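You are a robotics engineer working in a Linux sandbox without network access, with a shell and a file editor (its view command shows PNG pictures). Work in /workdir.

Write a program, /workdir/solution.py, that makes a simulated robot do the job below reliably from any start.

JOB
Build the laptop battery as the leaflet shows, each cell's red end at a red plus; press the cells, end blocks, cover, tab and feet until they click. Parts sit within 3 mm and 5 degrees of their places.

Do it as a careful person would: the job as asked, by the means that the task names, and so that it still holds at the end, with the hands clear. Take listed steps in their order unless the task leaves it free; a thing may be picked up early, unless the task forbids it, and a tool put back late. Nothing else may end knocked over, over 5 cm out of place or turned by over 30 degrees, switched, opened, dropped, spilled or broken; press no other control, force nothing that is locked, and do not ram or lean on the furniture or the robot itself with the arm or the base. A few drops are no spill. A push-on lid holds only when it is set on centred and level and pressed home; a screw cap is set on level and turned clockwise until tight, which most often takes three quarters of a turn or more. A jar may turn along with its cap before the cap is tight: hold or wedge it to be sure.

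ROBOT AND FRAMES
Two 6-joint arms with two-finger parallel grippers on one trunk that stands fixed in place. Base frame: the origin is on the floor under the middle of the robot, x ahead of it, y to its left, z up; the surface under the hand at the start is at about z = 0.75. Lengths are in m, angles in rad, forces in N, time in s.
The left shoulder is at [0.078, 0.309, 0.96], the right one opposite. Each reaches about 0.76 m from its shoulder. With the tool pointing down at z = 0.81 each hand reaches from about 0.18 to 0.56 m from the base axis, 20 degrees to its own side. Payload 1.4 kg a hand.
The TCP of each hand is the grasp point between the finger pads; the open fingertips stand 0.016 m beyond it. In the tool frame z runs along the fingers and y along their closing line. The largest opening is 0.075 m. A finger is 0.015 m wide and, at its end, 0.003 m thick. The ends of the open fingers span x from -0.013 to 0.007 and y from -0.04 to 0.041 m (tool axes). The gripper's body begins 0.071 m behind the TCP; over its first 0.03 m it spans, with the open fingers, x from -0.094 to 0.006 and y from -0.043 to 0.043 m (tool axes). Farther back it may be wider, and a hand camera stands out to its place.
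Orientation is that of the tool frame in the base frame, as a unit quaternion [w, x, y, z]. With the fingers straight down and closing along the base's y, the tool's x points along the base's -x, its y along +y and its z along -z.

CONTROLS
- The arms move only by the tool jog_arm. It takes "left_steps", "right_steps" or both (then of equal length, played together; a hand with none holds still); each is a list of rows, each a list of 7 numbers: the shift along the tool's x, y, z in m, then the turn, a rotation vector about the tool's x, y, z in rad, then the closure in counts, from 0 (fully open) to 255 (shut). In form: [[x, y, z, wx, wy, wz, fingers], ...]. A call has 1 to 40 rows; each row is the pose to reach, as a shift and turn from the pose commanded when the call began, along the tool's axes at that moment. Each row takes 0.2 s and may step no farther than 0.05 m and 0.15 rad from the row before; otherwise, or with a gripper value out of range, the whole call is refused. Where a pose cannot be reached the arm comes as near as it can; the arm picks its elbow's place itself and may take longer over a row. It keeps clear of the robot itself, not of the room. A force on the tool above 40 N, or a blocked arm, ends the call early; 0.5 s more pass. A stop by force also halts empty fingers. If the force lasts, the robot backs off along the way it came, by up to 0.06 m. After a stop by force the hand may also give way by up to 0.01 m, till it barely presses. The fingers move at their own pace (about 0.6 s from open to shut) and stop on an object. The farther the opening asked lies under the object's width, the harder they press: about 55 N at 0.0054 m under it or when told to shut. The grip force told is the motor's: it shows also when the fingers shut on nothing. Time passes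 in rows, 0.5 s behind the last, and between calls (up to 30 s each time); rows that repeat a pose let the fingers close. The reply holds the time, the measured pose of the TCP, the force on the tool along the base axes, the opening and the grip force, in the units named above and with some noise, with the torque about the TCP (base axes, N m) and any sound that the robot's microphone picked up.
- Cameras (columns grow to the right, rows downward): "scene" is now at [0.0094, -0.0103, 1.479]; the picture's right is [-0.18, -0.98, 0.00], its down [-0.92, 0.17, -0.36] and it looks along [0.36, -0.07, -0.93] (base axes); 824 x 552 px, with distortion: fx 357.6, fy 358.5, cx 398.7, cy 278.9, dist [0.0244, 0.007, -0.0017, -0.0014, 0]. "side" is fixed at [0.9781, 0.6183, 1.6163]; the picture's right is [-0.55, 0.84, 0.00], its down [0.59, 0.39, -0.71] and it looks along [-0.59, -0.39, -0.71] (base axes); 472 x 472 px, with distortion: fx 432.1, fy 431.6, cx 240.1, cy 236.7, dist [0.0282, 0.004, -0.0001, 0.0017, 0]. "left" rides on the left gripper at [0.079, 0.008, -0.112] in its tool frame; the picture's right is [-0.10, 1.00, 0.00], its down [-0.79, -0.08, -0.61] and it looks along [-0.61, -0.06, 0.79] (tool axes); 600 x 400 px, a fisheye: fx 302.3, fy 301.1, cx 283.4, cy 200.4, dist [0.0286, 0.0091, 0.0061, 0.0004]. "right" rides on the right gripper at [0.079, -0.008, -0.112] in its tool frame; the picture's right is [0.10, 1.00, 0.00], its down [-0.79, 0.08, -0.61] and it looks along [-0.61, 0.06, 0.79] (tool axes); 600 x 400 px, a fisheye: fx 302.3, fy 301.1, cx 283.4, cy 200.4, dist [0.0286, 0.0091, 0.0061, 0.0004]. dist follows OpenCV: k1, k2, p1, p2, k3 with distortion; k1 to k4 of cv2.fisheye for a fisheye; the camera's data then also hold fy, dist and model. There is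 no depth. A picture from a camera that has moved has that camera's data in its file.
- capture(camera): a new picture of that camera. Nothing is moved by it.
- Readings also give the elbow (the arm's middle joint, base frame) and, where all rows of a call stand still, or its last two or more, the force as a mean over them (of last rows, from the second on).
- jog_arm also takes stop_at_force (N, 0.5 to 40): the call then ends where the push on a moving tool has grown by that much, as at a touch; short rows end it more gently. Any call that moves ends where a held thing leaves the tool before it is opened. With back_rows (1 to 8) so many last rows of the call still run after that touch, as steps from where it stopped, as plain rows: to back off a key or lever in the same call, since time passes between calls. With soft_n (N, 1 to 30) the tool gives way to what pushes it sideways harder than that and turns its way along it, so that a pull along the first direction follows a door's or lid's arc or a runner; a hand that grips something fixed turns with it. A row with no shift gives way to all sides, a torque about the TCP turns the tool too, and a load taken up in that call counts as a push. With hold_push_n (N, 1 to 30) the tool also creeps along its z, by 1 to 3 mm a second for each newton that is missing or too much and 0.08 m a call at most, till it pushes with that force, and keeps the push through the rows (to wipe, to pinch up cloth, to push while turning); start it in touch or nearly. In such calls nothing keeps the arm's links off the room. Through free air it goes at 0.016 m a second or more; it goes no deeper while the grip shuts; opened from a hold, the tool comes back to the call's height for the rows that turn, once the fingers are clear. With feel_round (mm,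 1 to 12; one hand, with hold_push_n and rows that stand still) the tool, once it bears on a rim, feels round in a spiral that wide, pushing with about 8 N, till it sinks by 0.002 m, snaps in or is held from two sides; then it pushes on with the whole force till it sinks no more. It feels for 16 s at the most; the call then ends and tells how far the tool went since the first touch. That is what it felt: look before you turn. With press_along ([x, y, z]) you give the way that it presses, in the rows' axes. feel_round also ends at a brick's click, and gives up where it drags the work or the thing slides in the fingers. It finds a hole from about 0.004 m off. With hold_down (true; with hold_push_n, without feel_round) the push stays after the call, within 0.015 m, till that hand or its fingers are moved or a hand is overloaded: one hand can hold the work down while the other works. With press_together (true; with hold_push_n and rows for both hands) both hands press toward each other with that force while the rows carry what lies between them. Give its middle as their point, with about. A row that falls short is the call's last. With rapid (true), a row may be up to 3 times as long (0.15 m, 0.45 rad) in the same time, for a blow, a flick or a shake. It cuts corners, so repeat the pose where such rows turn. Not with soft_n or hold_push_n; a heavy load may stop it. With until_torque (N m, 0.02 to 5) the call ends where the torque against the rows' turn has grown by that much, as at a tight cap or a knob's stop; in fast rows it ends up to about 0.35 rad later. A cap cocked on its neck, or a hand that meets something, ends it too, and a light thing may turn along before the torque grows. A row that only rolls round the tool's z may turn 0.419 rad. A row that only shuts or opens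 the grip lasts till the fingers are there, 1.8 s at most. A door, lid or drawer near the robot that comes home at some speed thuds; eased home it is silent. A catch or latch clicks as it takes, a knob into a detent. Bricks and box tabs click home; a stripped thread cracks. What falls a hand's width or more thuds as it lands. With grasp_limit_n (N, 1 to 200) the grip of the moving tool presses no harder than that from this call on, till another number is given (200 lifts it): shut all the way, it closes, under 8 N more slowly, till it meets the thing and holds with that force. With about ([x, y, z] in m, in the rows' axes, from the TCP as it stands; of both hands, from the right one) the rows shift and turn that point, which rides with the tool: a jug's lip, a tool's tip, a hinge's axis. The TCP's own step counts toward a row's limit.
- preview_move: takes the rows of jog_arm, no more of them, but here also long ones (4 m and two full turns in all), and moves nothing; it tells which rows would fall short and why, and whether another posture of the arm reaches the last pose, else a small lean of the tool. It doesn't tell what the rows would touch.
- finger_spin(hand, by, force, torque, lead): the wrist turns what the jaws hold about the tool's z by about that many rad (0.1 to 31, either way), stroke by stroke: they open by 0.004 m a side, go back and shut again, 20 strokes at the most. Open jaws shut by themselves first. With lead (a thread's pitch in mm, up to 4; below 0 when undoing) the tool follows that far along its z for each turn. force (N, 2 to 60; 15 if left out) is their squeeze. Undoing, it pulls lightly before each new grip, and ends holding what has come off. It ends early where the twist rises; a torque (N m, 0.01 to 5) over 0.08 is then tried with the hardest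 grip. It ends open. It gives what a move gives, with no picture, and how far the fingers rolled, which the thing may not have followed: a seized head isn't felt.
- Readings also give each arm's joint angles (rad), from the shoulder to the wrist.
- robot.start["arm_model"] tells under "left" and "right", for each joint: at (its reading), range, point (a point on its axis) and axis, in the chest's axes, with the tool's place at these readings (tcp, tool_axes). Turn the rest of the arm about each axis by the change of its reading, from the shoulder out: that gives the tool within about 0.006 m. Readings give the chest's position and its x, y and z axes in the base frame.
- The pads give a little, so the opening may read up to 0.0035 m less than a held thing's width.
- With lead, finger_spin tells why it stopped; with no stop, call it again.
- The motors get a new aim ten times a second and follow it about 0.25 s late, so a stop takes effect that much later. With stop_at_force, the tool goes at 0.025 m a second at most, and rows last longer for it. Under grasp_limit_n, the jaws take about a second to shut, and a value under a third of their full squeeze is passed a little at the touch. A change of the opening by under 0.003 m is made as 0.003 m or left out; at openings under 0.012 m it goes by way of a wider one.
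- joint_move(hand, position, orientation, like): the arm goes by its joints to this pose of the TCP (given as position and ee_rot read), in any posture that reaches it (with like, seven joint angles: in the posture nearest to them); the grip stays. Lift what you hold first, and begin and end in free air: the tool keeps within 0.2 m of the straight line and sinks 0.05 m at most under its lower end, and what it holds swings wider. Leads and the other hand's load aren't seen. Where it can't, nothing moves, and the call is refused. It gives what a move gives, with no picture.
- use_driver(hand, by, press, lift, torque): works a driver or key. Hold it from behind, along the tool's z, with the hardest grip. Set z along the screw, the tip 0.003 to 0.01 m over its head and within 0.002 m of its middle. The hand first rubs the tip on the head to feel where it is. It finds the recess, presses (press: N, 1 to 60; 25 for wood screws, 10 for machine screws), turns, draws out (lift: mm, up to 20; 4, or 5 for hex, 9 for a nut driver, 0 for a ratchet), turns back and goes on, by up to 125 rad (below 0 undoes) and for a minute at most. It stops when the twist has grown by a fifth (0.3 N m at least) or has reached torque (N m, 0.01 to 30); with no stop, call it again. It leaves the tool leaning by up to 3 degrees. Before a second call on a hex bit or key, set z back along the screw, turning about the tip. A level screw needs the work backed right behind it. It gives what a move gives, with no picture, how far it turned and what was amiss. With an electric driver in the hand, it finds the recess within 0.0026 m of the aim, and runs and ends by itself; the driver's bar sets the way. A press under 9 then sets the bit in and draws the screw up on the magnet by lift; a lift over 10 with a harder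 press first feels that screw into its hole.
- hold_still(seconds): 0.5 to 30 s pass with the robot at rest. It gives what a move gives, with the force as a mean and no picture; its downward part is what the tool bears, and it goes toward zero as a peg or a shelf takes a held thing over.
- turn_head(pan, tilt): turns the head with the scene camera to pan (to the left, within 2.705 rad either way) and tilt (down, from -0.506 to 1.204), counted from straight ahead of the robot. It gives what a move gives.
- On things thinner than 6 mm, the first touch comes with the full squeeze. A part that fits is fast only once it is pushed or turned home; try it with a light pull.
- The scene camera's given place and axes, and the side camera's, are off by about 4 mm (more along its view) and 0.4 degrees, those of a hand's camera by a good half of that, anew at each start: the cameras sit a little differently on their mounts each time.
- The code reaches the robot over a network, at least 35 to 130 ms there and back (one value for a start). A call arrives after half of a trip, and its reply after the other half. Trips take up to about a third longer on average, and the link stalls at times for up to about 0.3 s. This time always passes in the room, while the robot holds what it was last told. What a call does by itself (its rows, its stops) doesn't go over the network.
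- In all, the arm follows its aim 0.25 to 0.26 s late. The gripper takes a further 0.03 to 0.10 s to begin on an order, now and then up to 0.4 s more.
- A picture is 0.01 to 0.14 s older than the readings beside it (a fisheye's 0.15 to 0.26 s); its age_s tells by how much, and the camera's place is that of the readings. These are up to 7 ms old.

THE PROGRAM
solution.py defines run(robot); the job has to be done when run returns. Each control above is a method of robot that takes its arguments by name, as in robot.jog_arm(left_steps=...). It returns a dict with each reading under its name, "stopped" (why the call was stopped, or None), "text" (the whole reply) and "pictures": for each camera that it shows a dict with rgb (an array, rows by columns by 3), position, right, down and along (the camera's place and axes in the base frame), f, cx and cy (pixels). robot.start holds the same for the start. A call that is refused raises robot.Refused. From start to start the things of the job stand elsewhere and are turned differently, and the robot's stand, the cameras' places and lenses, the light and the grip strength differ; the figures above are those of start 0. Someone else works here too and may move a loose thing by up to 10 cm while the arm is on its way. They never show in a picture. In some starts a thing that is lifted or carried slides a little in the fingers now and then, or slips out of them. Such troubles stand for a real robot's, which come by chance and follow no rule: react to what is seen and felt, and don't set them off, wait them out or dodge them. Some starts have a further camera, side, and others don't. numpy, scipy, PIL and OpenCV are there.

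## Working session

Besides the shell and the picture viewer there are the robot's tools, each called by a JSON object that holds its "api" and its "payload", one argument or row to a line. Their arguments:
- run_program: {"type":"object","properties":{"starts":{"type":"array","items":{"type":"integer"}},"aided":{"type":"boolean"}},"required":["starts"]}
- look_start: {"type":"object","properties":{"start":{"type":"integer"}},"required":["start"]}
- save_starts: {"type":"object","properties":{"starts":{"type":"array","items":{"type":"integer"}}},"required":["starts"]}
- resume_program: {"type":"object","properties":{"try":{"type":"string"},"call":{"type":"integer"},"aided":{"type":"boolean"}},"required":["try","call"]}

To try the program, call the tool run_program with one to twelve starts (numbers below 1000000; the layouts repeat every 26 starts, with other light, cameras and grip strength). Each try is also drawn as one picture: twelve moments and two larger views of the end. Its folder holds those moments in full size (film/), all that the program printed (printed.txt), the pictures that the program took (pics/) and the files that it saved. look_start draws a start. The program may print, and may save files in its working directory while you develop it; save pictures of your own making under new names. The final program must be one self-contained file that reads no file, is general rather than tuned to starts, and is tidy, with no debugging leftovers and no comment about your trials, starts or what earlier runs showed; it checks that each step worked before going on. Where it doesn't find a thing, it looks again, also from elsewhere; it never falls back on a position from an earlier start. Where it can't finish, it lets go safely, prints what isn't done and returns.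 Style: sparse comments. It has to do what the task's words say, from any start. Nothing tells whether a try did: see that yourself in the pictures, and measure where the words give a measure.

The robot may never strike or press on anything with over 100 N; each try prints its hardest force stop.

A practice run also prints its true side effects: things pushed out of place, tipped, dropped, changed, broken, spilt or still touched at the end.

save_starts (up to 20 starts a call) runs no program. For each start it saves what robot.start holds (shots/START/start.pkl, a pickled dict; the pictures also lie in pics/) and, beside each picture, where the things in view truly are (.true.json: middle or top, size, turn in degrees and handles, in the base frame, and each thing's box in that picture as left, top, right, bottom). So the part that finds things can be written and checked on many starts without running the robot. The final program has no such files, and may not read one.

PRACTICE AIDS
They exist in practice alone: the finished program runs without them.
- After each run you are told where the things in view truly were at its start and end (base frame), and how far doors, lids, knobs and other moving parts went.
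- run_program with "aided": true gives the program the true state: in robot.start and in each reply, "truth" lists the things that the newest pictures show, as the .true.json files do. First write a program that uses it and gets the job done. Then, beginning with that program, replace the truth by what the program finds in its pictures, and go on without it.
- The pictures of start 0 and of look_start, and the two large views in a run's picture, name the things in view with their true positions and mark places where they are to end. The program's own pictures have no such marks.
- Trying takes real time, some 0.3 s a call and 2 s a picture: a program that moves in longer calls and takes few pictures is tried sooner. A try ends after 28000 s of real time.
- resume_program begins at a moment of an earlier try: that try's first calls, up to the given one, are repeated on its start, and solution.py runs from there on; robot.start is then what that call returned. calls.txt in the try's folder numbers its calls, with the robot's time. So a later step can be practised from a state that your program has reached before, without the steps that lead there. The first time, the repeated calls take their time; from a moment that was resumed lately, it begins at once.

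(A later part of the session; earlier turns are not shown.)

```bash
cd /workdir && cat src/60_arm.py
```

```text
# ---------------------------------------------------------------- the arms

STIFFNESS = np.array([80.0, 80, 80, 10, 10, 10])
DRAG, DRAG_PER_LOAD = np.array([7, 8, 7, 10, 11.5, 12.5]) / 1000, np.array([0, 1.8, 1.3, 6, 6, 0]) / 1000
OPEN = 75.0
HAND_CORNERS = np.array([(x, s * y, z) for x, y, z in ((6, 25, 16), (-94, 45, -68), (7, 45, -68), (104, 27, -98)) for s in (1, -1)])


class Trouble(Exception):
    """A step did not go as planned."""


def weight_torques(chain, q):
    T, points, axes = chain.frames(q)
    middles = np.array([points[0], points[1:3].mean(0), points[2:4].mean(0), points[3:5].mean(0),
                        *apply(T, [(-44, 0, -140), (-25, 0, -88)])])
    weights = np.array([0, 1.3, 1.0, 0.45, 0.35, 0.58]) * 9.81e-3
    moments = np.array([weights[j:] @ (middles[j:] - points[j]) for j in range(6)])
    return moments[:, 0] * axes[:, 1] - moments[:, 1] * axes[:, 0]


def lever(start, end):
    """Turns a step of a rigid thing at one point into its step at another."""
    L = np.eye(6)
    L[:3, 3:] = np.cross(end - start, np.eye(3))
    return L


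def strain(q):
    """How awkward a posture is: a stretched arm aims badly. Infinite where it is out of range."""
    room = np.minimum(q - JOINT_LOW, JOINT_HIGH - q)
    cost = 6 * np.maximum(1.1 - q[..., 2], 0) ** 2 + np.sum(np.maximum(0.4 - room, 0), -1)
    return np.where(np.all(room > (0.1, 0.1, 0.22, 0.1, 0.1, 0.1), -1), cost, np.inf)


class Calibration:
    """A Kalman filter for how the true tool pose follows from the joint readings.

    Its rows of six: the arm's stand, joint zeros, sag, backlash, the tool's seat, and two passing errors.
    """
    PRIOR = np.array([[11, 11, 4, 0.008, 0.008, 0.01], [0.016, 0.016, 0.016, 0.035, 0.035, 0.055],
                      [0, 0.0004, 0.001, 0.003, 0.003, 0], [0.001, 0, 0, 0.0015, 0.0015, 0.0015],
                      [0.6, 0.4, 0.6, 0.004, 0.004, 0.004]])
    PASSING = np.array([[0.002, 0.001, 0.001, 0.002, 0.002, 0.004], [0.4, 0.4, 0.4, 0.001, 0.001, 0.001]])

    def __init__(self, chain, bench_pose):
        self.chain, self.stand = chain, inv(bench_pose) @ pose(chain.root)
        self.x = np.zeros((7, 6))
        self.x[2:4] = np.array([[0, 0.8, 0.5, 9, 3, 0], [2, 0, 0, 1, 1, 3]]) / 1000
        self.P = np.diag(np.vstack([self.PRIOR, self.PASSING]).ravel() ** 2)

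    @property
    def base(self):
        return nudged(self.stand, self.x[0]) @ pose(-self.chain.root)

    @property
    def seat(self):
        return nudged(np.eye(4), self.x[4] + self.x[6])

    def factors(self, q, heading):
        load = weight_torques(self.chain, q)
        return np.array([np.ones(6), load, np.tanh(load / 0.03 - 2 * heading), np.zeros(6), np.ones(6)])

    def bend(self, q, heading):
        return np.sum(self.x[1:6] * self.factors(q, heading), 0)

    def tool(self, q, heading):
        return self.base @ self.chain.forward(q + self.bend(q, heading)) @ self.seat

    def rough_joints(self, T):
        return self.chain.inverse(inv(self.base) @ T @ inv(self.seat)) - self.x[1]

    def joints(self, T, heading):
        q = self.rough_joints(T)
        return q + self.x[1] - self.bend(q, heading) if np.all(np.isfinite(q)) else q

    def sensitivity(self, q, heading):
        T = self.tool(q, heading)
        by_joint = np.kron(np.eye(2), self.stand[:3, :3]) @ self.chain.jacobian(q + self.x[1])
        blocks = [lever(self.stand[:3, 3], T[:3, 3])] + [by_joint * f for f in self.factors(q, heading)]
        blocks[4] = np.kron(np.eye(2), T[:3, :3])
        return np.hstack(blocks + [blocks[4]])

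    def fade(self, keep):
        """Lets the passing errors decay to this share."""
        scale = np.r_[np.ones(30), np.full(12, keep)]
        self.x[5:] *= keep
        self.P = self.P * np.outer(scale, scale)
        self.P += np.diag(np.r_[self.PRIOR.ravel() * 0.02, self.PASSING.ravel()] ** 2) * (1 - keep ** 2)


class Arm:
    """Moves one hand in the work frame, leading each joint by what its friction holds back."""

    def __init__(self, robot, side):
        self.robot, self.side, self.chain = robot, side, Chain(side)
        self.calibration, self.heard = None, []
        self.heading, self.trim = np.zeros(6), np.zeros((3, 6))
        self.take(robot.start)
        self.command, self.in_step, self.seen_at = self.q, False, self.q
        self.opening, self.load, self.hold, self.parked = OPEN, None, None, True
        self.parking = self.chain.inverse(pose((200, -430 * self.chain.sign, 960)) @ turned(EY, np.pi))
        self.mount = inv(self.read_pose) @ told_pose(robot.start["pictures"][side])

    def take(self, reply):
        w, x, y, z = reply[self.side + "_ee_rot"]
        self.read_pose = pose(np.array(reply[self.side + "_position"]) * 1000, Rotation.from_quat([x, y, z, w]).as_matrix())
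        q = self.chain.joints(reply[self.side + "_joint angles"])
        J = self.chain.jacobian(q)[:3]
        miss = self.read_pose[:3, 3] - self.chain.forward(q)[:3, 3]
        self.q = q + J.T @ np.linalg.solve(J @ J.T + 1e4 * np.eye(3), miss)
        self.width = reply[self.side + "_grip_width"] * 1000
        self.force = np.array(reply[self.side + "_ft_force"])
        self.reply = reply
        self.heard += [line for line in reply.get("text", "").splitlines() if line.startswith("heard")]

    @property
    def tool(self):
        return self.calibration.tool(self.q, self.heading)

    def joints_for(self, T, heading=None):
        q = self.calibration.joints(T, self.heading if heading is None else heading)
        if not np.all((q > JOINT_LOW) & (q < JOINT_HIGH)):
            raise Trouble(f"the {self.side} hand cannot reach")
        return q

    def strain_at(self, T):
        in_base = inv(self.calibration.base) @ T
        corners = HAND_CORNERS @ np.swapaxes(in_base[..., :3, :3], -1, -2) + in_base[..., None, :3, 3]
        x, z, off_shoulder = corners[..., 0], corners[..., 2], norm(corners[..., :2] - self.chain.root[:2])
        meets_body = np.any((z > 850) & (((x < 176) & (z < 916)) | ((off_shoulder < 80) & (z < 1010))), -1)
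        return np.where(meets_body, np.inf, strain(self.calibration.rough_joints(T)))

    def pointing(self, point, in_tool, twist=0.0, lean=0.0):
        """The pose that puts a point of the tool on a point, leaning out little more than asked, and its cost."""
        x, y, _ = point - self.calibration.stand[:3, 3]
        leans = np.arange(lean, 43, 2) * DEG
        poses = np.array([pose(point, EZ * np.arctan2(y, x)) @ turned(EY, np.pi - a) for a in leans])
        poses = poses @ turned(EZ, twist * DEG) @ pose(-np.array(in_tool))
        costs = self.strain_at(poses) + 2 * leans
        return poses[costs.argmin()], costs.min()

    def lead(self, q, heading):
        drag = DRAG + DRAG_PER_LOAD * np.abs(weight_torques(self.chain, q))
        return heading * drag + self.trim[heading.astype(int), range(6)]

    def swing(self, q):
        """A joint move, which also makes the commanded pose known."""
        T = self.chain.forward(q)
        self.take(self.robot.joint_move(hand=self.side, position=(T[:3, 3] / 1000).tolist(),
                                        orientation=np.roll(Rotation.from_matrix(T[:3, :3]).as_quat(), 1).tolist()))
        self.command, self.in_step = q, not self.reply["stopped"]

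    def send(self, commands, **options):
        """Plays joint commands, a row each, with more rows where a step is too long."""
        rows = [self.command]
        for q in np.clip(commands, JOINT_LOW, JOINT_HIGH):
            step = offset(self.chain.forward(q), self.chain.forward(rows[-1]))
            rows += list(np.linspace(rows[-1], q, 2 + int(max(norm(step[:3]) / 45, norm(step[3:]) / 0.14)))[1:])
        for first in range(1, len(rows), 40):
            back = inv(self.chain.forward(self.command))
            steps = [offset(back @ self.chain.forward(q), np.eye(4)) / (1000, 1000, 1000, 1, 1, 1) for q in rows[first:first + 40]]
            counts = float(np.clip(255 * (1 - self.opening / OPEN), 0, 255))
            self.take(self.robot.jog_arm(**{self.side + "_steps": [[*s.tolist(), counts] for s in steps]}, **options))
            self.command = rows[first:first + 40][-1]
            if self.reply["stopped"] or "out of reach" in self.reply["text"]:
                self.command, self.in_step = self.q, False
                raise Trouble(f"the {self.side} arm stopped short: {self.reply['stopped'] or 'out of reach'}")

    def follow(self, legs, rest=2, learn=True):
        """Goes through (joint readings, mm per row) legs and learns from where the last one ends."""
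        commands, start, run = [], self.q, np.zeros(6)
        for end, pace in legs:
            step = offset(self.chain.forward(end), self.chain.forward(start))
            count = 1 + int(max(norm(step[:3]), 300 * norm(step[3:]), 300 * np.abs(end - start).max()) / pace)
            heading = np.where(np.abs(end - start) > 0.0015, np.sign(end - start), self.heading)
            run, self.heading = run * (heading == self.heading) + np.abs(end - start), heading
            commands += list(np.linspace(start + self.lead(start, heading), end + self.lead(end, heading), count + 1)[1:])
            start = end
        self.send(commands + commands[-1:] * rest)
        if learn and rest and pace < 10:
            self.trim[self.heading.astype(int), range(6)] += 0.5 * np.clip(start - self.q, -0.01, 0.01) * (run > 0.012)

    def go(self, T, pace=40.0, rest=2):
        """A joint-space move that eases in over its last stretch."""
        end = self.joints_for(T)
        way = max(norm(T[:3, 3] - self.tool[:3, 3]), 300 * np.abs(end - self.q).max(), 1)
        legs = [(end + (self.q - end) * left / way, min(pace, fast)) for left, fast in ((32, 40), (12, 20)) if way > left + 3]
        self.follow(legs + [(end, min(pace, 4.5))], rest)

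    def lowest(self, T):
        return apply(T, self.outline)[:, 2].min()

    @property
    def outline(self):
        solids = hand_solids(self.width) + ([self.load.kind.hull.moved(self.hold)] if self.load else [])
        return np.vstack([solid.corners for solid in solids])

    def cruise(self, end, height):
        """Rises to the height and swings to the joint angles without dipping under it."""
        if self.lowest(self.tool) < height - 6:
            self.follow([(self.joints_for(raised(self.tool, height - self.lowest(self.tool))), 20)], rest=0)
        outline, path = self.outline, np.linspace(self.q, end, 3 + int(np.abs(end - self.q).max() / 0.11))[1:-1]
        for q in path:
            for _ in range(40):
                points = apply(self.calibration.tool(q, self.heading), outline)
                if points[:, 2].min() > height - 3 and clearance(points, CLUTTER) > 10:
                    break
                q[1] -= 0.01
        self.follow([(q, 42) for q in path] + [(end, 15)])

    def grip(self, opening, **options):
        self.opening = opening
        self.send([self.command] * 2, **options)

    def picture(self):
        view = View(self.robot.capture(camera=self.side)["pictures"][self.side], self.mount)
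        view.hide(hand_solids(self.width)[:5], 3)
        self.calibration.fade(0.9 * np.exp(-norm(self.q - self.seen_at) / 0.3))
        self.seen_at, view.T = self.q, self.tool @ self.mount
        return view

    def fit_mount(self, view):
        """Finds where the camera sits from the outline of the fingers."""
        bare = copy.copy(view)
        bare.T, bare.hidden = self.mount, np.zeros_like(view.hidden)
        backdrop = box(both(2000), both(2000), (300, 310), MAT)
        fit = align(bare, finger_solids(self.width), np.eye(4), spread(1.5, 0.2), [backdrop], 2.5)
        return inv(fit.T) @ self.mount, fit.score

    def register(self, view, body, others, least=0.3, spacing=3.0):
        """Fits a body to the picture and shares the correction between the body and the calibration."""
        filter_ = self.calibration
        H = lever(self.tool[:3, 3], body.T[:3, 3]) @ filter_.sensitivity(self.q, self.heading)
        S = H @ filter_.P @ H.T + body.cov + spread(0.12, 0.04)
        fit = align(view, body.model, body.T, S, others, spacing)
        if fit.score > least:
            gain = np.linalg.inv(S)
            pull, learnt = gain @ offset(fit.T, body.T), gain @ (S - fit.cov) @ gain
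            filter_.x -= (filter_.P @ H.T @ pull).reshape(-1, 6)
            filter_.P -= filter_.P @ H.T @ learnt @ H @ filter_.P
            body.T, body.cov = nudged(body.T, body.cov @ pull), body.cov - body.cov @ learnt @ body.cov
            view.T = self.tool @ self.mount
        return fit
```

```bash
cd /workdir && cat src/70_plan.py; cat tmp/exp5.py
```

```text
# ---------------------------------------------------------------- planning the grasps

class Seat:
    """A part's place in the battery and how it is eased into it.

    It rests `proud` above its place until it clicks. Each slide is an (x, y) offset from which the
    part is dragged to its place, and the height of the rim that it rides on meanwhile.
    """

    def __init__(self, name, kind, middle, proud, slides):
        self.name, self.kind, self.T, self.proud, self.slides = name, kind, pose(middle), proud, slides
        self.clicks = kind not in (BOARD, CUTOUT)
        self.most_cant = 27 if kind is CELL else 0 if self.clicks else 12
        self.ways = [self.T] if kind in (CELL, COVER) else [self.T, self.T @ turned(EZ, np.pi)]


COVER_TOP = COVER_RAISE + COVER_HEIGHT
SEATS = [Seat("gauge", GAUGE, (-115.45, 0, 12.5), 1.5, [((2.5, 0), 6.5), ((0, 2.5), 3)]),
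         Seat("contact block", BLOCK, (115.45, 0, 12.5), 1.5, [((-2.5, 0), 6.5), ((0, 2.5), 3)]),
         *(Seat(f"cell {i + 1}", CELL, (x, y, 12), 7, [((2, 0), 3)]) for i, (x, y) in enumerate(BAYS)),
         Seat("board", BOARD, (-30, 0, 12), 3, [((3, 1.5), 7.9)]),
         Seat("cutout", CUTOUT, (68, 0, 12), 3, [((2.5, 1.5), 7.9)]),
         Seat("cover", COVER, (0, 0, COVER_TOP - COVER_HEIGHT / 2), 1.5, [((2, 0), 2)]),
         *(Seat(name, kind, (x, y, COVER_TOP + kind.size[2] / 2), 1.4, [((2, 2), 0.5)])
           for name, kind, (x, y, _, _) in zip(("left foot", "right foot", "tab"), (FOOT, FOOT, TAB), CLIPS))]

# How far the fingertips stay above a part's underside when they close along its x or y.
TIP_HEIGHTS = {GAUGE: {0: 9.5, 1: 6.5}, BLOCK: {0: 9.5, 1: 6.5}, CELL: {0: 4.8, 1: 4.8}, BOARD: {1: 11.5}, CUTOUT: {0: 11.5, 1: 11.5},
               COVER: {1: 4.0}, FOOT: {0: 3.5, 1: 3.5}, TAB: {0: 3.2, 1: 3.2}}
PICK_GAP = 10.0


def hand_points():
    """Points along the edges of the shut hand, and the side to which each moves as it opens."""
    points, sides = [], []
    for solid, side, pitch in zip(hand_solids(0), (1, 1, -1, -1, 0, 0, 0), (3.5, 18, 3.5, 18, 14, 60, 16)):
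        for a, b in solid.corners[solid.edges[solid.sharp, :2]]:
            line = np.linspace(a, b, 2 + int(norm(b - a) / pitch))
            points, sides = points + list(line), sides + [side] * len(line)
    points, first = np.unique(points, axis=0, return_index=True)
    return points, np.array(sides)[first]


HAND_POINTS, HAND_SIDES = hand_points()
HAND_SLACK = 0.05 * np.maximum(norm(HAND_POINTS - FINGER_TIP * EZ) - 8, 0)


def hand_clearances(poses, widths, solids, enough=5.0):
    """How close the hand comes to the solids in each pose; its far parts are given more room."""
    local = HAND_POINTS + (widths[:, None] * HAND_SIDES / 2)[..., None] * EY
    points = (local @ poses[:, :3, :3].transpose(0, 2, 1) + poses[:, None, :3, 3]).reshape(-1, 3)
    order = np.argsort(points[:, 2])
    points, least = points[order], np.full(len(poses), enough)
    for solid in solids:
        low, high = solid.corners.min(0) - 12, solid.corners.max(0) + 12
        x, y, _ = points[:np.searchsorted(points[:, 2], high[2])].T
        near = np.flatnonzero((x > low[0]) & (x < high[0]) & (y > low[1]) & (y < high[1]))
        trial, point = np.divmod(order[near], len(HAND_POINTS))
        np.minimum.at(least, trial, solid.distance(points[near]) - HAND_SLACK[point])
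    return least


def way_out(T):
    """The direction nearest to straight up in which open fingers slide off a part."""
    closing = T[..., :3, 1]
    return unit(EZ - closing * closing[..., 2:])


class Grasps:
    """Tool poses in a part's frame from which it can be set down turned by `lying`.

    Each also comes canted, one finger lower than the other: a cell does not mind, and a block rocks a little.
    """
    CANTS = np.array([0, -6, 6, -12, 12, -19, 19, -27, 27])

    def __init__(self, kind, lying=np.eye(4), rolling=False):
        size, found = np.abs(lying[:3, :3]) @ kind.size, []
        for axis, sign in itertools.product(TIP_HEIGHTS[kind] if rolling or kind is not CELL else [1], (1, -1)):
            closing, along, length = sign * np.eye(3)[axis], np.eye(3)[1 - axis], size[1 - axis]
            shifts = np.array([0, -0.5, 0.5, -1, 1]) * (0.4 * length - 12) if length > 50 else [0]
            for lean, shift in itertools.product(np.arange(-72, 73, 4) if rolling else np.arange(-44, 45, 4), shifts):
                R = pose(turn=closing * lean * DEG)[:3, :3] @ np.c_[np.cross(EZ, closing), closing, -EZ]
                if rolling and abs(lean) > 29:
                    height = max(size[2] / 2 - 5, 3)
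                    tips = along * (shift - np.sign(R[:, 2] @ along) * max(3 + 6 * abs(R[:, 0] @ along) - length / 2, 0))
                else:
                    height = min(TIP_HEIGHTS[kind][axis], size[2] - 5.5)
                    tips = along * (shift - R[:, 0] @ along * 6 * np.clip(-lean / 45, -1, 1))
                tips += EZ * (height - size[2] / 2 + 6 * abs(R[2, 0]))
                pivot = pose(EZ * height / 2 * (kind is not CELL))
                cants = pivot @ np.array([turned(along, cant * DEG) for cant in self.CANTS]) @ inv(pivot)
                cost = 0.6 * (lean / 35) ** 2 + 8 * (shift / length) ** 2 + 0.3 * max(7 + height - size[2], 0) + 2 * (size[axis] > 60)
                found.append((inv(lying) @ cants @ pose(tips, R) @ pose(-FINGER_TIP * EZ), size[axis], cost))
        self.kind, self.lying = kind, lying
        self.poses, self.widths, self.costs = (np.array(column) for column in zip(*found))

    def best(self, extra_costs, count):
        """The cheapest grasps once these costs are added."""
        few, costs = copy.copy(self), self.costs + extra_costs
        few.chosen = np.argsort(costs)[:min(count, np.isfinite(costs).sum())]
        few.poses, few.widths, few.costs = self.poses[few.chosen], self.widths[few.chosen], costs[few.chosen]
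        return few

    def rate(self, arm, places, most_cant, gap=PICK_GAP, fixed=(), loose=()):
        """For each place of the part and each grasp the least cost, infinite if it is impossible, and the tool's pose."""
        cants = self.CANTS[np.abs(self.CANTS) <= most_cant]
        tools = np.array(places)[:, None, None] @ self.poses[:, :len(cants)]
        above = tools.copy()
        above[..., :3, 3] += 45 * way_out(tools)
        costs = np.maximum(arm.strain_at(tools), arm.strain_at(above)) + (cants / (25 if self.kind is CELL else 11)) ** 2
        for solids, least, ample in ((fixed, 0.3, 2.5), (loose, -6, 4)):
            possible = np.nonzero(np.isfinite(costs))
            if solids and len(possible[0]):
                room = hand_clearances(tools[possible], self.widths[possible[1]] + gap, solids)
                costs[possible] += np.where(room > least, 0.25 * np.maximum(ample - room, 0) ** 2, np.inf)
        return costs.min(2), np.take_along_axis(tools, costs.argmin(2)[..., None, None, None], 2)[:, :, 0]


class Move:
    """One carry: the arm's tool poses at both ends, and where the part then is. A final move ends at the seat."""

    def __init__(self, cost, arm, width, take, leave, target, final):
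        self.cost, self.arm, self.width, self.final = cost, arm, width, final
        self.take, self.leave, self.target = take, leave, target


class Planner:
    """Finds the best way for a part to its seat: directly, or by way of a free spot on the mat."""

    def __init__(self, arms, seat, battery, fixed, parts):
        self.arms, self.kind, self.fixed, self.parts = arms, seat.kind, fixed, parts
        self.grasps = Grasps(seat.kind)
        self.targets = [battery @ raised(T, seat.proud) for T in seat.ways]
        self.at_seat = {arm: self.grasps.rate(arm, self.targets, seat.most_cant, 8 * seat.clicks, fixed) for arm in arms}

    def loose(self, but=None):
        return [part.kind.hull.moved(part.T) for part in self.parts if part is not but]

    def direct(self, T, loose):
        moves = []
        for arm, (seat_costs, leaves) in self.at_seat.items():
            grasps = self.grasps.best(seat_costs.min(0), 200)
            if len(grasps.costs) and (self.kind is CELL or T[2, 2] > 0.4):
                (costs,), (takes,) = grasps.rate(arm, [T], 27, PICK_GAP, self.fixed, loose)
                costs += grasps.costs + 0.5 * arm.parked
                i = costs.argmin()
                way = seat_costs[:, grasps.chosen[i]].argmin()
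                moves.append(Move(costs[i], arm, grasps.widths[i], takes[i], leaves[way, grasps.chosen[i]], self.targets[way], True))
        return cheapest(moves)

    def spots(self, part, lying):
        """Free poses on the mat and their costs. Cells go best on the rails, where they cannot roll."""
        half = np.abs(lying[:3, :3]) @ self.kind.size / 2
        grid = itertools.product(np.arange(-270, 271, 45), (-112, -70, -10), np.arange(0, 360, 30))
        spots = [(pose((x, y, half[2]), EZ * yaw * DEG) @ lying, 2.0 * (self.kind is CELL)) for x, y, yaw in grid]
        things = self.loose(part) + [solid for solid in self.fixed if solid.corners[:, 2].max() > 1]
        spots = [(T, cost) for T, cost in spots if clearance(apply(T, self.kind.points[::3]), things, 16) >= 16
                 and np.all(apply(T, 0.6 * self.kind.hull.corners) @ OUTWARD.T < MAT_EDGES - 8)]
        if self.kind is CELL:
            railed = [pose((x, y, half[2]), EZ * yaw) for x, y in RAILS for yaw in (0, np.pi)]
            spots += [(T, 0.0) for T in railed if clearance(apply(T, self.kind.points), self.loose(part), 12) >= 12]
        return np.array([T for T, _ in spots]), np.array([cost for _, cost in spots])

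    def onward(self, places):
        """Roughly what it costs to go on from each place to the seat."""
        least = np.full(len(places), 12.0) + np.abs(places[:, 0, 3]) / 100
        for arm, (seat_costs, _) in self.at_seat.items():
            grasps = self.grasps.best(seat_costs.min(0), 40)
            if len(grasps.costs) and places[0, 2, 2] > 0.9:
                least = np.minimum(least, np.min(grasps.rate(arm, places, 0)[0] + grasps.costs, 1))
        return least

    def detour(self, part):
        lying = np.eye(4)
        if self.kind is not CELL and part.T[2, 2] < -0.5:
            side = np.eye(3)[np.argmin(self.kind.size[:2])]
            lying = pose(turn=np.cross(side, EZ) * np.copysign(np.pi / 2, part.T[2, :3] @ side))
        places, place_costs = self.spots(part, lying)
        if not len(places):
            return None
        place_costs = place_costs + self.onward(places) + norm(places[:, :3, 3] - part.T[:3, 3]) / 500 + 2.5
        moves, every = [], Grasps(self.kind, lying, rolling=True)
        for arm in self.arms:
            (costs,), (takes,) = every.rate(arm, [part.T], 27, PICK_GAP, self.fixed, self.loose())
            for i in every.best(costs, 30).chosen:
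                grasp = every.best(np.where(np.arange(len(costs)) == i, costs + 0.5 * arm.parked, np.inf), 1)
                if not moves or grasp.costs[0] + place_costs.min() < cheapest(moves).cost:
                    moves += self.set_downs(arm, grasp, takes[i], places, place_costs, self.loose(part))
        return cheapest(moves)

    def set_downs(self, arm, grasp, take, places, place_costs, loose):
        """The best move with one grasp, if any. The part may be let go on an edge, short of upright, to fall flat."""
        closing, up = grasp.poses[0, 0, :3, 1], grasp.lying[2, :3]
        length, height = np.abs([np.cross(closing, up), up]) @ self.kind.size
        tilts = np.array([0, -0.17, 0.17, -0.35, 0.35, -0.55, 0.55]) * np.arctan2(length, height) if length < 50 else [0]
        targets = np.concatenate([raised(places @ turned(closing, a), (length * abs(np.sin(a)) - height * (1 - np.cos(a))) / 2
                                         * (self.kind is not CELL)) for a in tilts])
        base = np.concatenate([place_costs + grasp.costs[0] + 8 * a ** 2 for a in tilts])
        lowest = np.min((targets @ grasp.poses[0, 0])[:, 2] @ np.c_[HAND_POINTS, np.ones(len(HAND_POINTS))].T - HAND_SLACK, 1)
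        short = np.argsort(np.where(lowest > 0.5, base + grasp.rate(arm, targets, 0)[0][:, 0], np.inf))[:60]
        costs, leaves = grasp.rate(arm, targets[short], 0, PICK_GAP, self.fixed + loose)
        costs = costs[:, 0] + base[short]
        i = costs.argmin()
        return [Move(costs[i], arm, grasp.widths[0], take, leaves[i, 0], targets[short[i]], False)] if np.isfinite(costs[i]) else []

    def move(self, part):
        direct = self.direct(part.T, self.loose())
        return direct if direct and direct.cost < 3.2 else cheapest([direct, self.detour(part)])


def cheapest(moves):
    return min((move for move in moves if move and np.isfinite(move.cost)), key=lambda move: move.cost, default=None)


def find_mat(view):
    best = None
    for yaw in np.arange(-135, -44, 2) * DEG:
        frame = pose((500, 0, 760), EZ * yaw)
        grid = np.stack([*np.meshgrid(np.arange(-750, 750, 5), np.arange(-450, 450, 5)), np.zeros((180, 300))], -1)
        rgb, seen = view.sample(view.project(apply(frame, grid)))
        blue = (np.clip((rgb[..., 2] - rgb[..., 0]) / (rgb.mean(2) + 40), 0, 0.25) * seen).astype(np.float32)
        score = 2 * cv2.boxFilter(blue, -1, (129, 43), normalize=False) - cv2.boxFilter(blue, -1, (141, 55), normalize=False)
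        if best is None or score.max() > best[0]:
            best = score.max(), frame @ pose(grid.reshape(-1, 3)[score.argmax()] - EY * np.mean(MAT_Y))
    view.T = inv(best[1]) @ view.T
    B=bench_solids()
    fit = align(view, B[1:]+shell_solids(), np.eye(4), spread(np.array([6, 6, 6]), np.array([0.4, 0.4, 1.5])), B[:1])
    T = best[1] @ fit.T
    view.T=inv(fit.T)@view.T
    return pose((*T[:2, 3], 760), EZ * np.arctan2(T[1, 0], T[0, 0])), fit
NAMES={'green round cell':CELL,'blue contact block':BLOCK,'white charge gauge':GAUGE,'red protection board':BOARD,'yellow thermal cutout':CUTOUT,'black battery cover':COVER,'orange release tab':TAB,'grey battery foot':FOOT}
def run(robot):
    import pickle
    np.set_printoptions(suppress=True,precision=1,linewidth=200)
    dbg=open('dbg.txt','w',buffering=1); out=open('views.pkl','wb')
    def save(tag,v,extra=None):
        d=dict(v.__dict__); d['rgb']=d['rgb'].astype(np.uint8); pickle.dump((tag,d,extra),out); out.flush()
    arms=[Arm(robot,'right'),Arm(robot,'left')]
    for A in arms: A.swing(A.parking)
    robot.turn_head(pan=0,tilt=1.05)
    r=robot.capture(camera='scene'); pic=r['pictures']['scene']; v=View(pic,told_pose(pic)); M,fit=find_mat(v)
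    parts=[(NAMES[t['name']],inv(M)@pose(np.array(t['centre'])*1000,EZ*t['yaw']*DEG),t['tilt']) for t in r['truth'] if t['name'] in NAMES]
    save('survey',v,r['truth'])
    bench=Body(bench_solids()[1:],np.eye(4),np.zeros((6,6))); shell=Body(shell_solids(),np.eye(4),spread(np.array([.5,.5,0]),np.array([0,0,.2])))
    ps=[s for k,T,t in parts for s in moved(k.solids,T)]+bench_solids()[:1]+CLUTTER
    def look(A,tag,extra=None):
        v=A.picture(); T0=A.tool
        if tag=='cal0': A.mount,sc=A.fit_mount(v); v.T=A.tool@A.mount; print('mount',sc,file=dbg)
        f=A.register(v,bench,shell.solids+ps,spacing=4); g=A.register(v,shell,bench.solids+ps,spacing=4)
        print(_LOG.n,A.side,tag,f'{f.score:.2f}/{f.count} {g.score:.2f}/{g.count}',offset(A.tool,T0)/[1,1,1,DEG,DEG,DEG],A.q.round(2),file=dbg); save(tag,v,extra)
    for A in arms:
        A.calibration=Calibration(A.chain,M); g=A.chain.sign
        for k,(p,tw,ln) in enumerate((((170*g,-70,85),0,-10),((170*g,-50,65),-55*g,0),((110*g,-30,60),40*g,10))):
            A.cruise(A.joints_for(A.pointing(np.array(p),(0,0,0),tw,ln)[0]),45); look(A,f'cal{k}')
        n=0
        for k,T,t in parts:
            if (k in (CELL,COVER))!=(g<0): continue
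            if k is CELL:
                n+=1
                if abs(T[1,0])<.05 and n>1: continue
            for tw,at in ((0,(35,0,60)),(45,(0,0,55))):
                P,c=A.pointing(T[:3,3],at,tw)
                if np.isfinite(c):
                    P=raised(P,max(0,36-A.lowest(P))); A.cruise(A.joints_for(P),36); look(A,k.name,T)
                else: print('unreachable',k.name,file=dbg)
        A.cruise(A.parking,45)
```

```bash
cd /workdir && cat tmp/exp4.py; cat dev/logwrap.py; cat dev/common.py; cat tmp/p2.py
```

```text
def bear(A,legs,point):
    """legs: (tool pose, force, rows); point in tool frame"""
    cmds=[]; c0=A.command; last=A.q
    for T,F,n in legs:
        q=A.joints_for(T); cal=A.calibration
        h=np.where(np.abs(q-last)>.002,np.sign(q-last),0.); h[1]=1
        J=lever(T[:3,3],apply(T,point))[:3]@np.kron(np.eye(2),cal.base[:3,:3])@A.chain.jacobian(q+cal.x[1])
        c=q+A.lead(q,h)+(1/STIFFNESS+cal.x[2])*(np.array(F)@J)/1000
        if not cmds: c0=A.q+A.lead(q,h)
        cmds+=list(np.linspace(c0,c,n+1)[1:]+np.r_[np.ones(n-1),0][:,None]*(q-last)/n*[0,0,0,.6,.6,.6]); c0=c; last=q; A.heading=np.where(h!=0,h,A.heading)
    A.send(cmds)
def run(robot):
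    import os; print(os.getcwd())
    sel=int(abs(robot.start['pictures']['left']['cx'])*10)
    x=X(robot); R=x.R; L=x.L
    by=lambda k:[p for p in x.parts if p.kind is k]
    def where(A,p,S): return sd(offset(A.tool@p.held,S))
    def sync(A):
        A.command=A.q.copy(); A.send([A.joints_for(raised(A.tool,25))]*2); A.swing(A.q.copy())
    def insert(A,p,S,stages,off,F=3):
        size=p.kind.size; u=-np.sign(off); H=inv(p.held); pt=apply(p.held,(0,0,-size[2]/2))
        slope=np.array([(0.9/size[i]+1.3*DEG)*u[i] for i in (0,1)])
        def at(o,h,k=1): return pose(S[:3,3]+(o[0],o[1],h-size[2]/2),np.array([-slope[1],slope[0],0])*k)@pose((0,0,size[2]/2),S[:3,:3])@H
        o=np.array(off,float)
        A.go(at(o,stages[0][1]+14),10,rest=0); out=''
        for ax,rim in stages:
            bear(A,[(at(o,rim-1),(0,0,-.5),4 if not out else 2),(at(o,rim-1),(0,0,-1),1)],pt); out+=f' touch {where(A,p,S)[:3]}'
            o=o*(1-np.array(ax)); f=u*ax*F/np.sqrt(sum(ax))
            bear(A,[(at(o,rim-1),(*f,-1.2),4),(at(o,rim-1),(*f,-1.2),1)],pt); out+=f' drag {where(A,p,S)}'; slope*=1-np.array(ax)
        bear(A,[(at(o,0,0),(0,0,-1.5*(p.kind is not CELL)),3),(at(o,0,0),(0,0,0),1)],pt); out+=f' down {where(A,p,S)[:3]}'
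        print(_LOG.n,p.kind.name,off,F,out,A.heard,flush=True)
    def press(A,T,pt,Fs=(8,14,19,23,27,31,34)):
        A.heard.clear(); T0=A.tool
        for F in Fs:
            try: bear(A,[(T0,(0,0,-F),3)],pt) if F==8 else A.send(list(np.linspace(A.command,c0+(c1-c0)*F/8,4)[1:]))
            except Trouble as e: print(e); break
            finally: print('   push',F,A.force,sd(offset(A.tool,T0)),A.heard)
            if F==8: q=A.joints_for(T0); c0=q+A.lead(q,np.eye(6)[1]); c1=A.command
            if A.heard: break
        if A.in_step: A.send(list(np.linspace(A.command,A.joints_for(T0),3)[1:]))
        return bool(A.heard)
    def release(A,p,S,w=6):
        A.send([A.q]); A.grip(A.width+(4 if A.width<12 else 12)); p.T=A.tool@p.held; p.held=None
        if not A.in_step: sync(A)
        else: A.go(raised(A.tool,25),15)
        p.T=S; p.cov=spread(1.5,2); x.look(A,p,'end'); print('TRUTH',x.truth(A,p.kind,p.T[:3,3]))
    def job(A,p,S,tipz,yaws,w,stages,offs,snap=True,flips=(0,180),ref=None,leans=(10,20,30,35)):
        G,S=x.grasp(A,p,S,tipz,yaws,flips,leans); x.pick(A,p,G,w); A.grip(0,grasp_limit_n=40)
        A.go(raised(S,22)@inv(p.held)); x.look(A,p,'above')
        for off,F in offs:
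            A.heard.clear(); insert(A,p,(x.shell.T if ref is None else ref)@S,stages,off,F)
        if snap: press(A,A.tool,p.held[:3,3])
        release(A,p,S); return S
    def tips(A,p,top,w=0):
        Rm=A.tool[:3,:3]; pt=np.array([5.8 if Rm[2,0]<0 else -6.2,0,FINGER_TIP]); T=pose(top,Rm)@pose(-pt)
        A.opening=w; A.go(raised(T,14),10); bear(A,[(T,(0,0,-1),4)],pt); print('tips',sd(offset(A.tool,T))); ok=press(A,T,pt)
        if not A.in_step: sync(A)
        else: A.go(raised(A.tool,25),15)
        A.grip(30); x.look(A,p,'pressed'); A.grip(30); print('TRUTH',x.truth(A,p.kind,p.T[:3,3])); return ok
    def park(A): A.go(raised(A.tool,50)); A.follow([(A.park,40)])
    import os,time
    k=0
    for k in range(9):
        try: os.mkdir(f'/tmp/exp4_{k}'); break
        except FileExistsError: pass
        except Exception as e: print(e); k=sel%3; break
    print('variant',k,time.time())
    two=[((1,0),6.5),((0,1),3)]
    if k==0:
        x.calibrate(R); p=by(GAUGE)[0]
        job(R,p,pose((-115.45,0,14)),1,(90,-90),30,two,[((3,3),5),((3,-3),5),((3,3),4),((3,-3),4),((3,3),5),((3,-3),5),((3,3),5)],False,leans=(30,35)); tips(R,p,(-115.45,0,21.5),6)
        p=by(FOOT)[1]; c=by(COVER)[0]
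        job(R,p,c.T@pose((82.3,0,COVER_HEIGHT/2+7.5)),0,(90,-90),26,[((1,1),0)],[((2,2),3),((-2,2),3),((2,-2),3),((-2,-2),3),((2,2),3)],False,ref=np.eye(4)); tips(R,p,apply(p.T,(0,0,5.5)),6)
    if k==1:
        x.calibrate(L)
        for p,b in zip([p for p in by(CELL) if p.T[0,0]>0],[BAYS[i] for i in (0,2,3,5)]):
            job(L,p,pose((*b,17.5)),-3,(-90,),18,[((1,0),4.5)],[((2,0),3),((2,0),3)],False,(0,)); tips(L,p,(*b,22),6)
        c=by(COVER)[0]
        job(L,c,pose((0,0,12+COVER_HEIGHT/2)),0,(-90,),59,[((1,0),2)],[((0,0),0),((2,0),4),((-2,0),4)],False,(0,)); tips(L,c,(0,0,25),6)
        park(L); robot.capture(camera='scene'); L.grip(40); print(x.truth(L,COVER,c.T[:3,3]))
    if k==2:
        x.calibrate(R); c=by(COVER)[0]
        for p,(u,v,_,_) in zip(by(FOOT)+by(TAB),CLIPS):
            G,S=x.grasp(R,p,c.T@pose((u,v,COVER_HEIGHT/2+p.kind.size[2]/2+2)),0,(90,-90) if p.kind is FOOT else (0,180),leans=(10,20,30))
            x.pick(R,p,G,26); R.grip(0,grasp_limit_n=200); S=inv(c.T)@S; R.go(raised(c.T@S,20)@inv(p.held)); x.look(R,c,'cover'); x.look(R,p,'held')
            for d in (4,3,2.3,1.6,1,0,0):
                D=c.T@pose((d*(u<0),d*(u>=0),0))@S; R.go(raised(D,14)@inv(p.held),10); bear(R,[(D@inv(p.held),(0,0,-.5),4)],p.held[:3,3]); x.look(R,c,'cover'); x.look(R,p,'held'); print('at',d,where(R,p,c.T@S))
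                if press(R,R.tool,p.held[:3,3],(8,14,19,23)): break
                if not R.in_step: sync(R)
            release(R,p,raised(c.T@S,-2))


# ======== development only ========
import pickle as _pk, time as _tm
class _Log:
    def __init__(s, robot):
        s._r = robot; s.start = robot.start; s.Refused = robot.Refused; s.n = 0; s.old = []
        if globals().get('_REPLAY'):
            import sys; sys.path += ['/workdir/dev']
            from rd import readlog
            s.old = readlog(_REPLAY[0])[:_REPLAY[1] + 1]; s.start = s.old[0][2]
        s.f = open('log.pkl', 'wb'); s._put('start', {}, s.start)
    def _put(s, name, kw, r):
        if isinstance(r, dict):
            r = dict(r); r['pictures'] = {c: dict(p, rgb=cv2.imencode('.png', p['rgb'])[1]) for c, p in (r.get('pictures') or {}).items()}
        _pk.dump((name, kw, r), s.f); s.f.flush()
    def __getattr__(s, name):
        def call(**kw):
            s.n += 1
            if s.n < len(s.old):
                assert s.old[s.n][0] == name, ('replay differs', s.n, name)
                r = s.old[s.n][2]; s._put(name, kw, r)
                if s.n == len(s.old) - 1: print('==== live from here')
                if isinstance(r, str): raise s.Refused(r)
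                return r
            try: r = getattr(s._r, name)(**kw)
            except s.Refused as e:
                s._put(name, kw, 'REFUSED ' + str(e)); raise
            s._put(name, kw, r); return r
        return call
_run = run
def run(robot):
    global _LOG
    _LOG = _Log(robot); t = _tm.time(); c = _tm.process_time()
    try: _run(_LOG)
    finally: print('calls', _LOG.n, 'real s', round(_tm.time() - t), 'cpu s', round(_tm.process_time() - c))
import sys,glob,pickle,time; sys.path+=['/workdir/dev','/workdir/tmp']
for _f in sorted(glob.glob('/workdir/src/*.py')): exec(compile(open(_f).read(),_f,'exec'))
from truth import load,inwork,workframe
from rd import readlog,rundir
np.set_printoptions(suppress=True,precision=2,linewidth=200)
KINDS_BY={k.name:k for k in (CELL,GAUGE,BLOCK,BOARD,CUTOUT,COVER,FOOT,TAB)}
FR={s:(M0,M,vT) for s,M0,M,vT in pickle.load(open('/workdir/tmp/frames.pkl','rb'))}
def start(s): return pickle.load(open(f'/workdir/shots/{s}/start.pkl','rb'))
def fmt(T): return np.r_[T[:3,3],Rotation.from_matrix(T[:3,:3]).as_euler('xyz',degrees=True)]
def draw(view,solids,others=(),k=2,col=(0,255,255),im=None):
    if im is None: im=cv2.resize((255*(np.clip(view.rgb[:,:,::-1],0,255)/255)**.75).astype(np.uint8),None,fx=k,fy=k,interpolation=cv2.INTER_CUBIC)
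    o=Outline(view,list(solids),list(others),np.zeros(3),np.zeros((6,6)),1.0)
    for p in o.pixels:
        x,y=np.round((p+.5)*k-.5).astype(int); im[y,x]=col
    return im
HV=pickle.load(open('/workdir/tmp/handviews.pkl','rb'))
def views(s):
    st=start(s); M0,M,vT=FR[s]; out={}
    out['scene']=View(st['pictures']['scene'],vT)
    hide=[]
    for cam in ('left','right'):
        T,tool,sc,n=HV[s,cam]
        hide+=moved(hand_solids(75),tool)
        if n>300:
            v=View(st['pictures'][cam],T); v.hide(moved(hand_solids(75)[:5],tool),6); out[cam]=v
    out['scene'].hide(hide,4)
    return out
def trueparts(s):
    return [(KINDS_BY[n],pose(c,EZ*y*DEG),t) for n,c,y,t in inwork(load(s),FR[s][0]) if n!='shell']
def loadviews(run):
    out=[]
    with open(rundir(run)+'/views.pkl','rb') as f:
        while True:
            try: tag,d,extra=pickle.load(f)
            except Exception: break
            v=View.__new__(View); v.__dict__=d; v.rgb=v.rgb.astype(np.float32); out.append((tag,v,extra))
    return out
def closeup(v,c,r=30,n=200,tag='',solids=None):
    z=unit(c-v.eye); x=unit(EX-z*z[0]); y=np.cross(z,x); g=np.linspace(-r,r,n)
    im=cv2.remap(v.rgb,v.project(c+g[None,:,None]*x+g[:,None,None]*y).astype(np.float32),None,cv2.INTER_CUBIC)[...,::-1].clip(0,255).astype(np.uint8).copy()
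    for s in solids or []:
        for e in s.edges_from(v.eye):
            d=e-v.eye; p=np.c_[d@x,d@y]/(d@z)[:,None]*norm(c-v.eye); p=((p/r+1)/2*(n-1)*16).round().astype(int); cv2.line(im,tuple(p[0]),tuple(p[1]),(255,0,255),1,cv2.LINE_AA,4)
    cv2.putText(im,tag,(2,12),0,.42,(0,0,0),3); cv2.putText(im,tag,(2,12),0,.42,(255,255,255)); return im
def sheet(ims,path='/workdir/tmp/o1.png',cols=7):
    ims=list(ims)
    while len(ims)%cols: ims.append(ims[0]*0)
    cv2.imwrite(path,np.vstack([np.hstack(ims[i:i+cols]) for i in range(0,len(ims),cols)]))
__name__='x'; exec(open('/workdir/tmp/p1.py').read())
for s in eval(sys.argv[1]):
    parts,arms=layout(s); fixed=bench_solids()+CLUTTER+shell_solids(); o=''; t=time.time()
    for seat in SEATS:
        k=seat.kind; P=Planner(arms,seat,np.eye(4),fixed,parts); cand=[p for p in parts if p.kind is k]
        p=min(cand,key=lambda p:getattr(P.direct(p.T,P.loose()),'cost',99))
        for n in range(4):
            m=P.move(p)
            if m is None: o+=f' [{seat.name} NONE]'; break
            for A in arms: A.parked=A is not m.arm
            if m.final:
                if m.cost>2.5: o+=f' {seat.name}({m.arm.side[0]} {m.cost:.1f})'
                break
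            o+=f' {seat.name}>({m.arm.side[0]} {m.cost:.1f} L{leanof(m.take):.0f}/{leanof(m.leave):.0f} t{leanof(-m.target):.0f} @{m.target[0,3]:.0f},{m.target[1,3]:.0f})'
            z=m.target[:3,2]; p.T=pose((*m.target[:2,3],k.size[2]/2),pose(turn=unit(np.cross(z,EZ))*np.arccos(min(1,z[2])))[:3,:3]@m.target[:3,:3])
        parts.remove(p)
        fixed=fixed+moved(k.solids if k is COVER else [k.hull],seat.T)
    print(s,f'{time.time()-t:.0f}s',o,flush=True)
```

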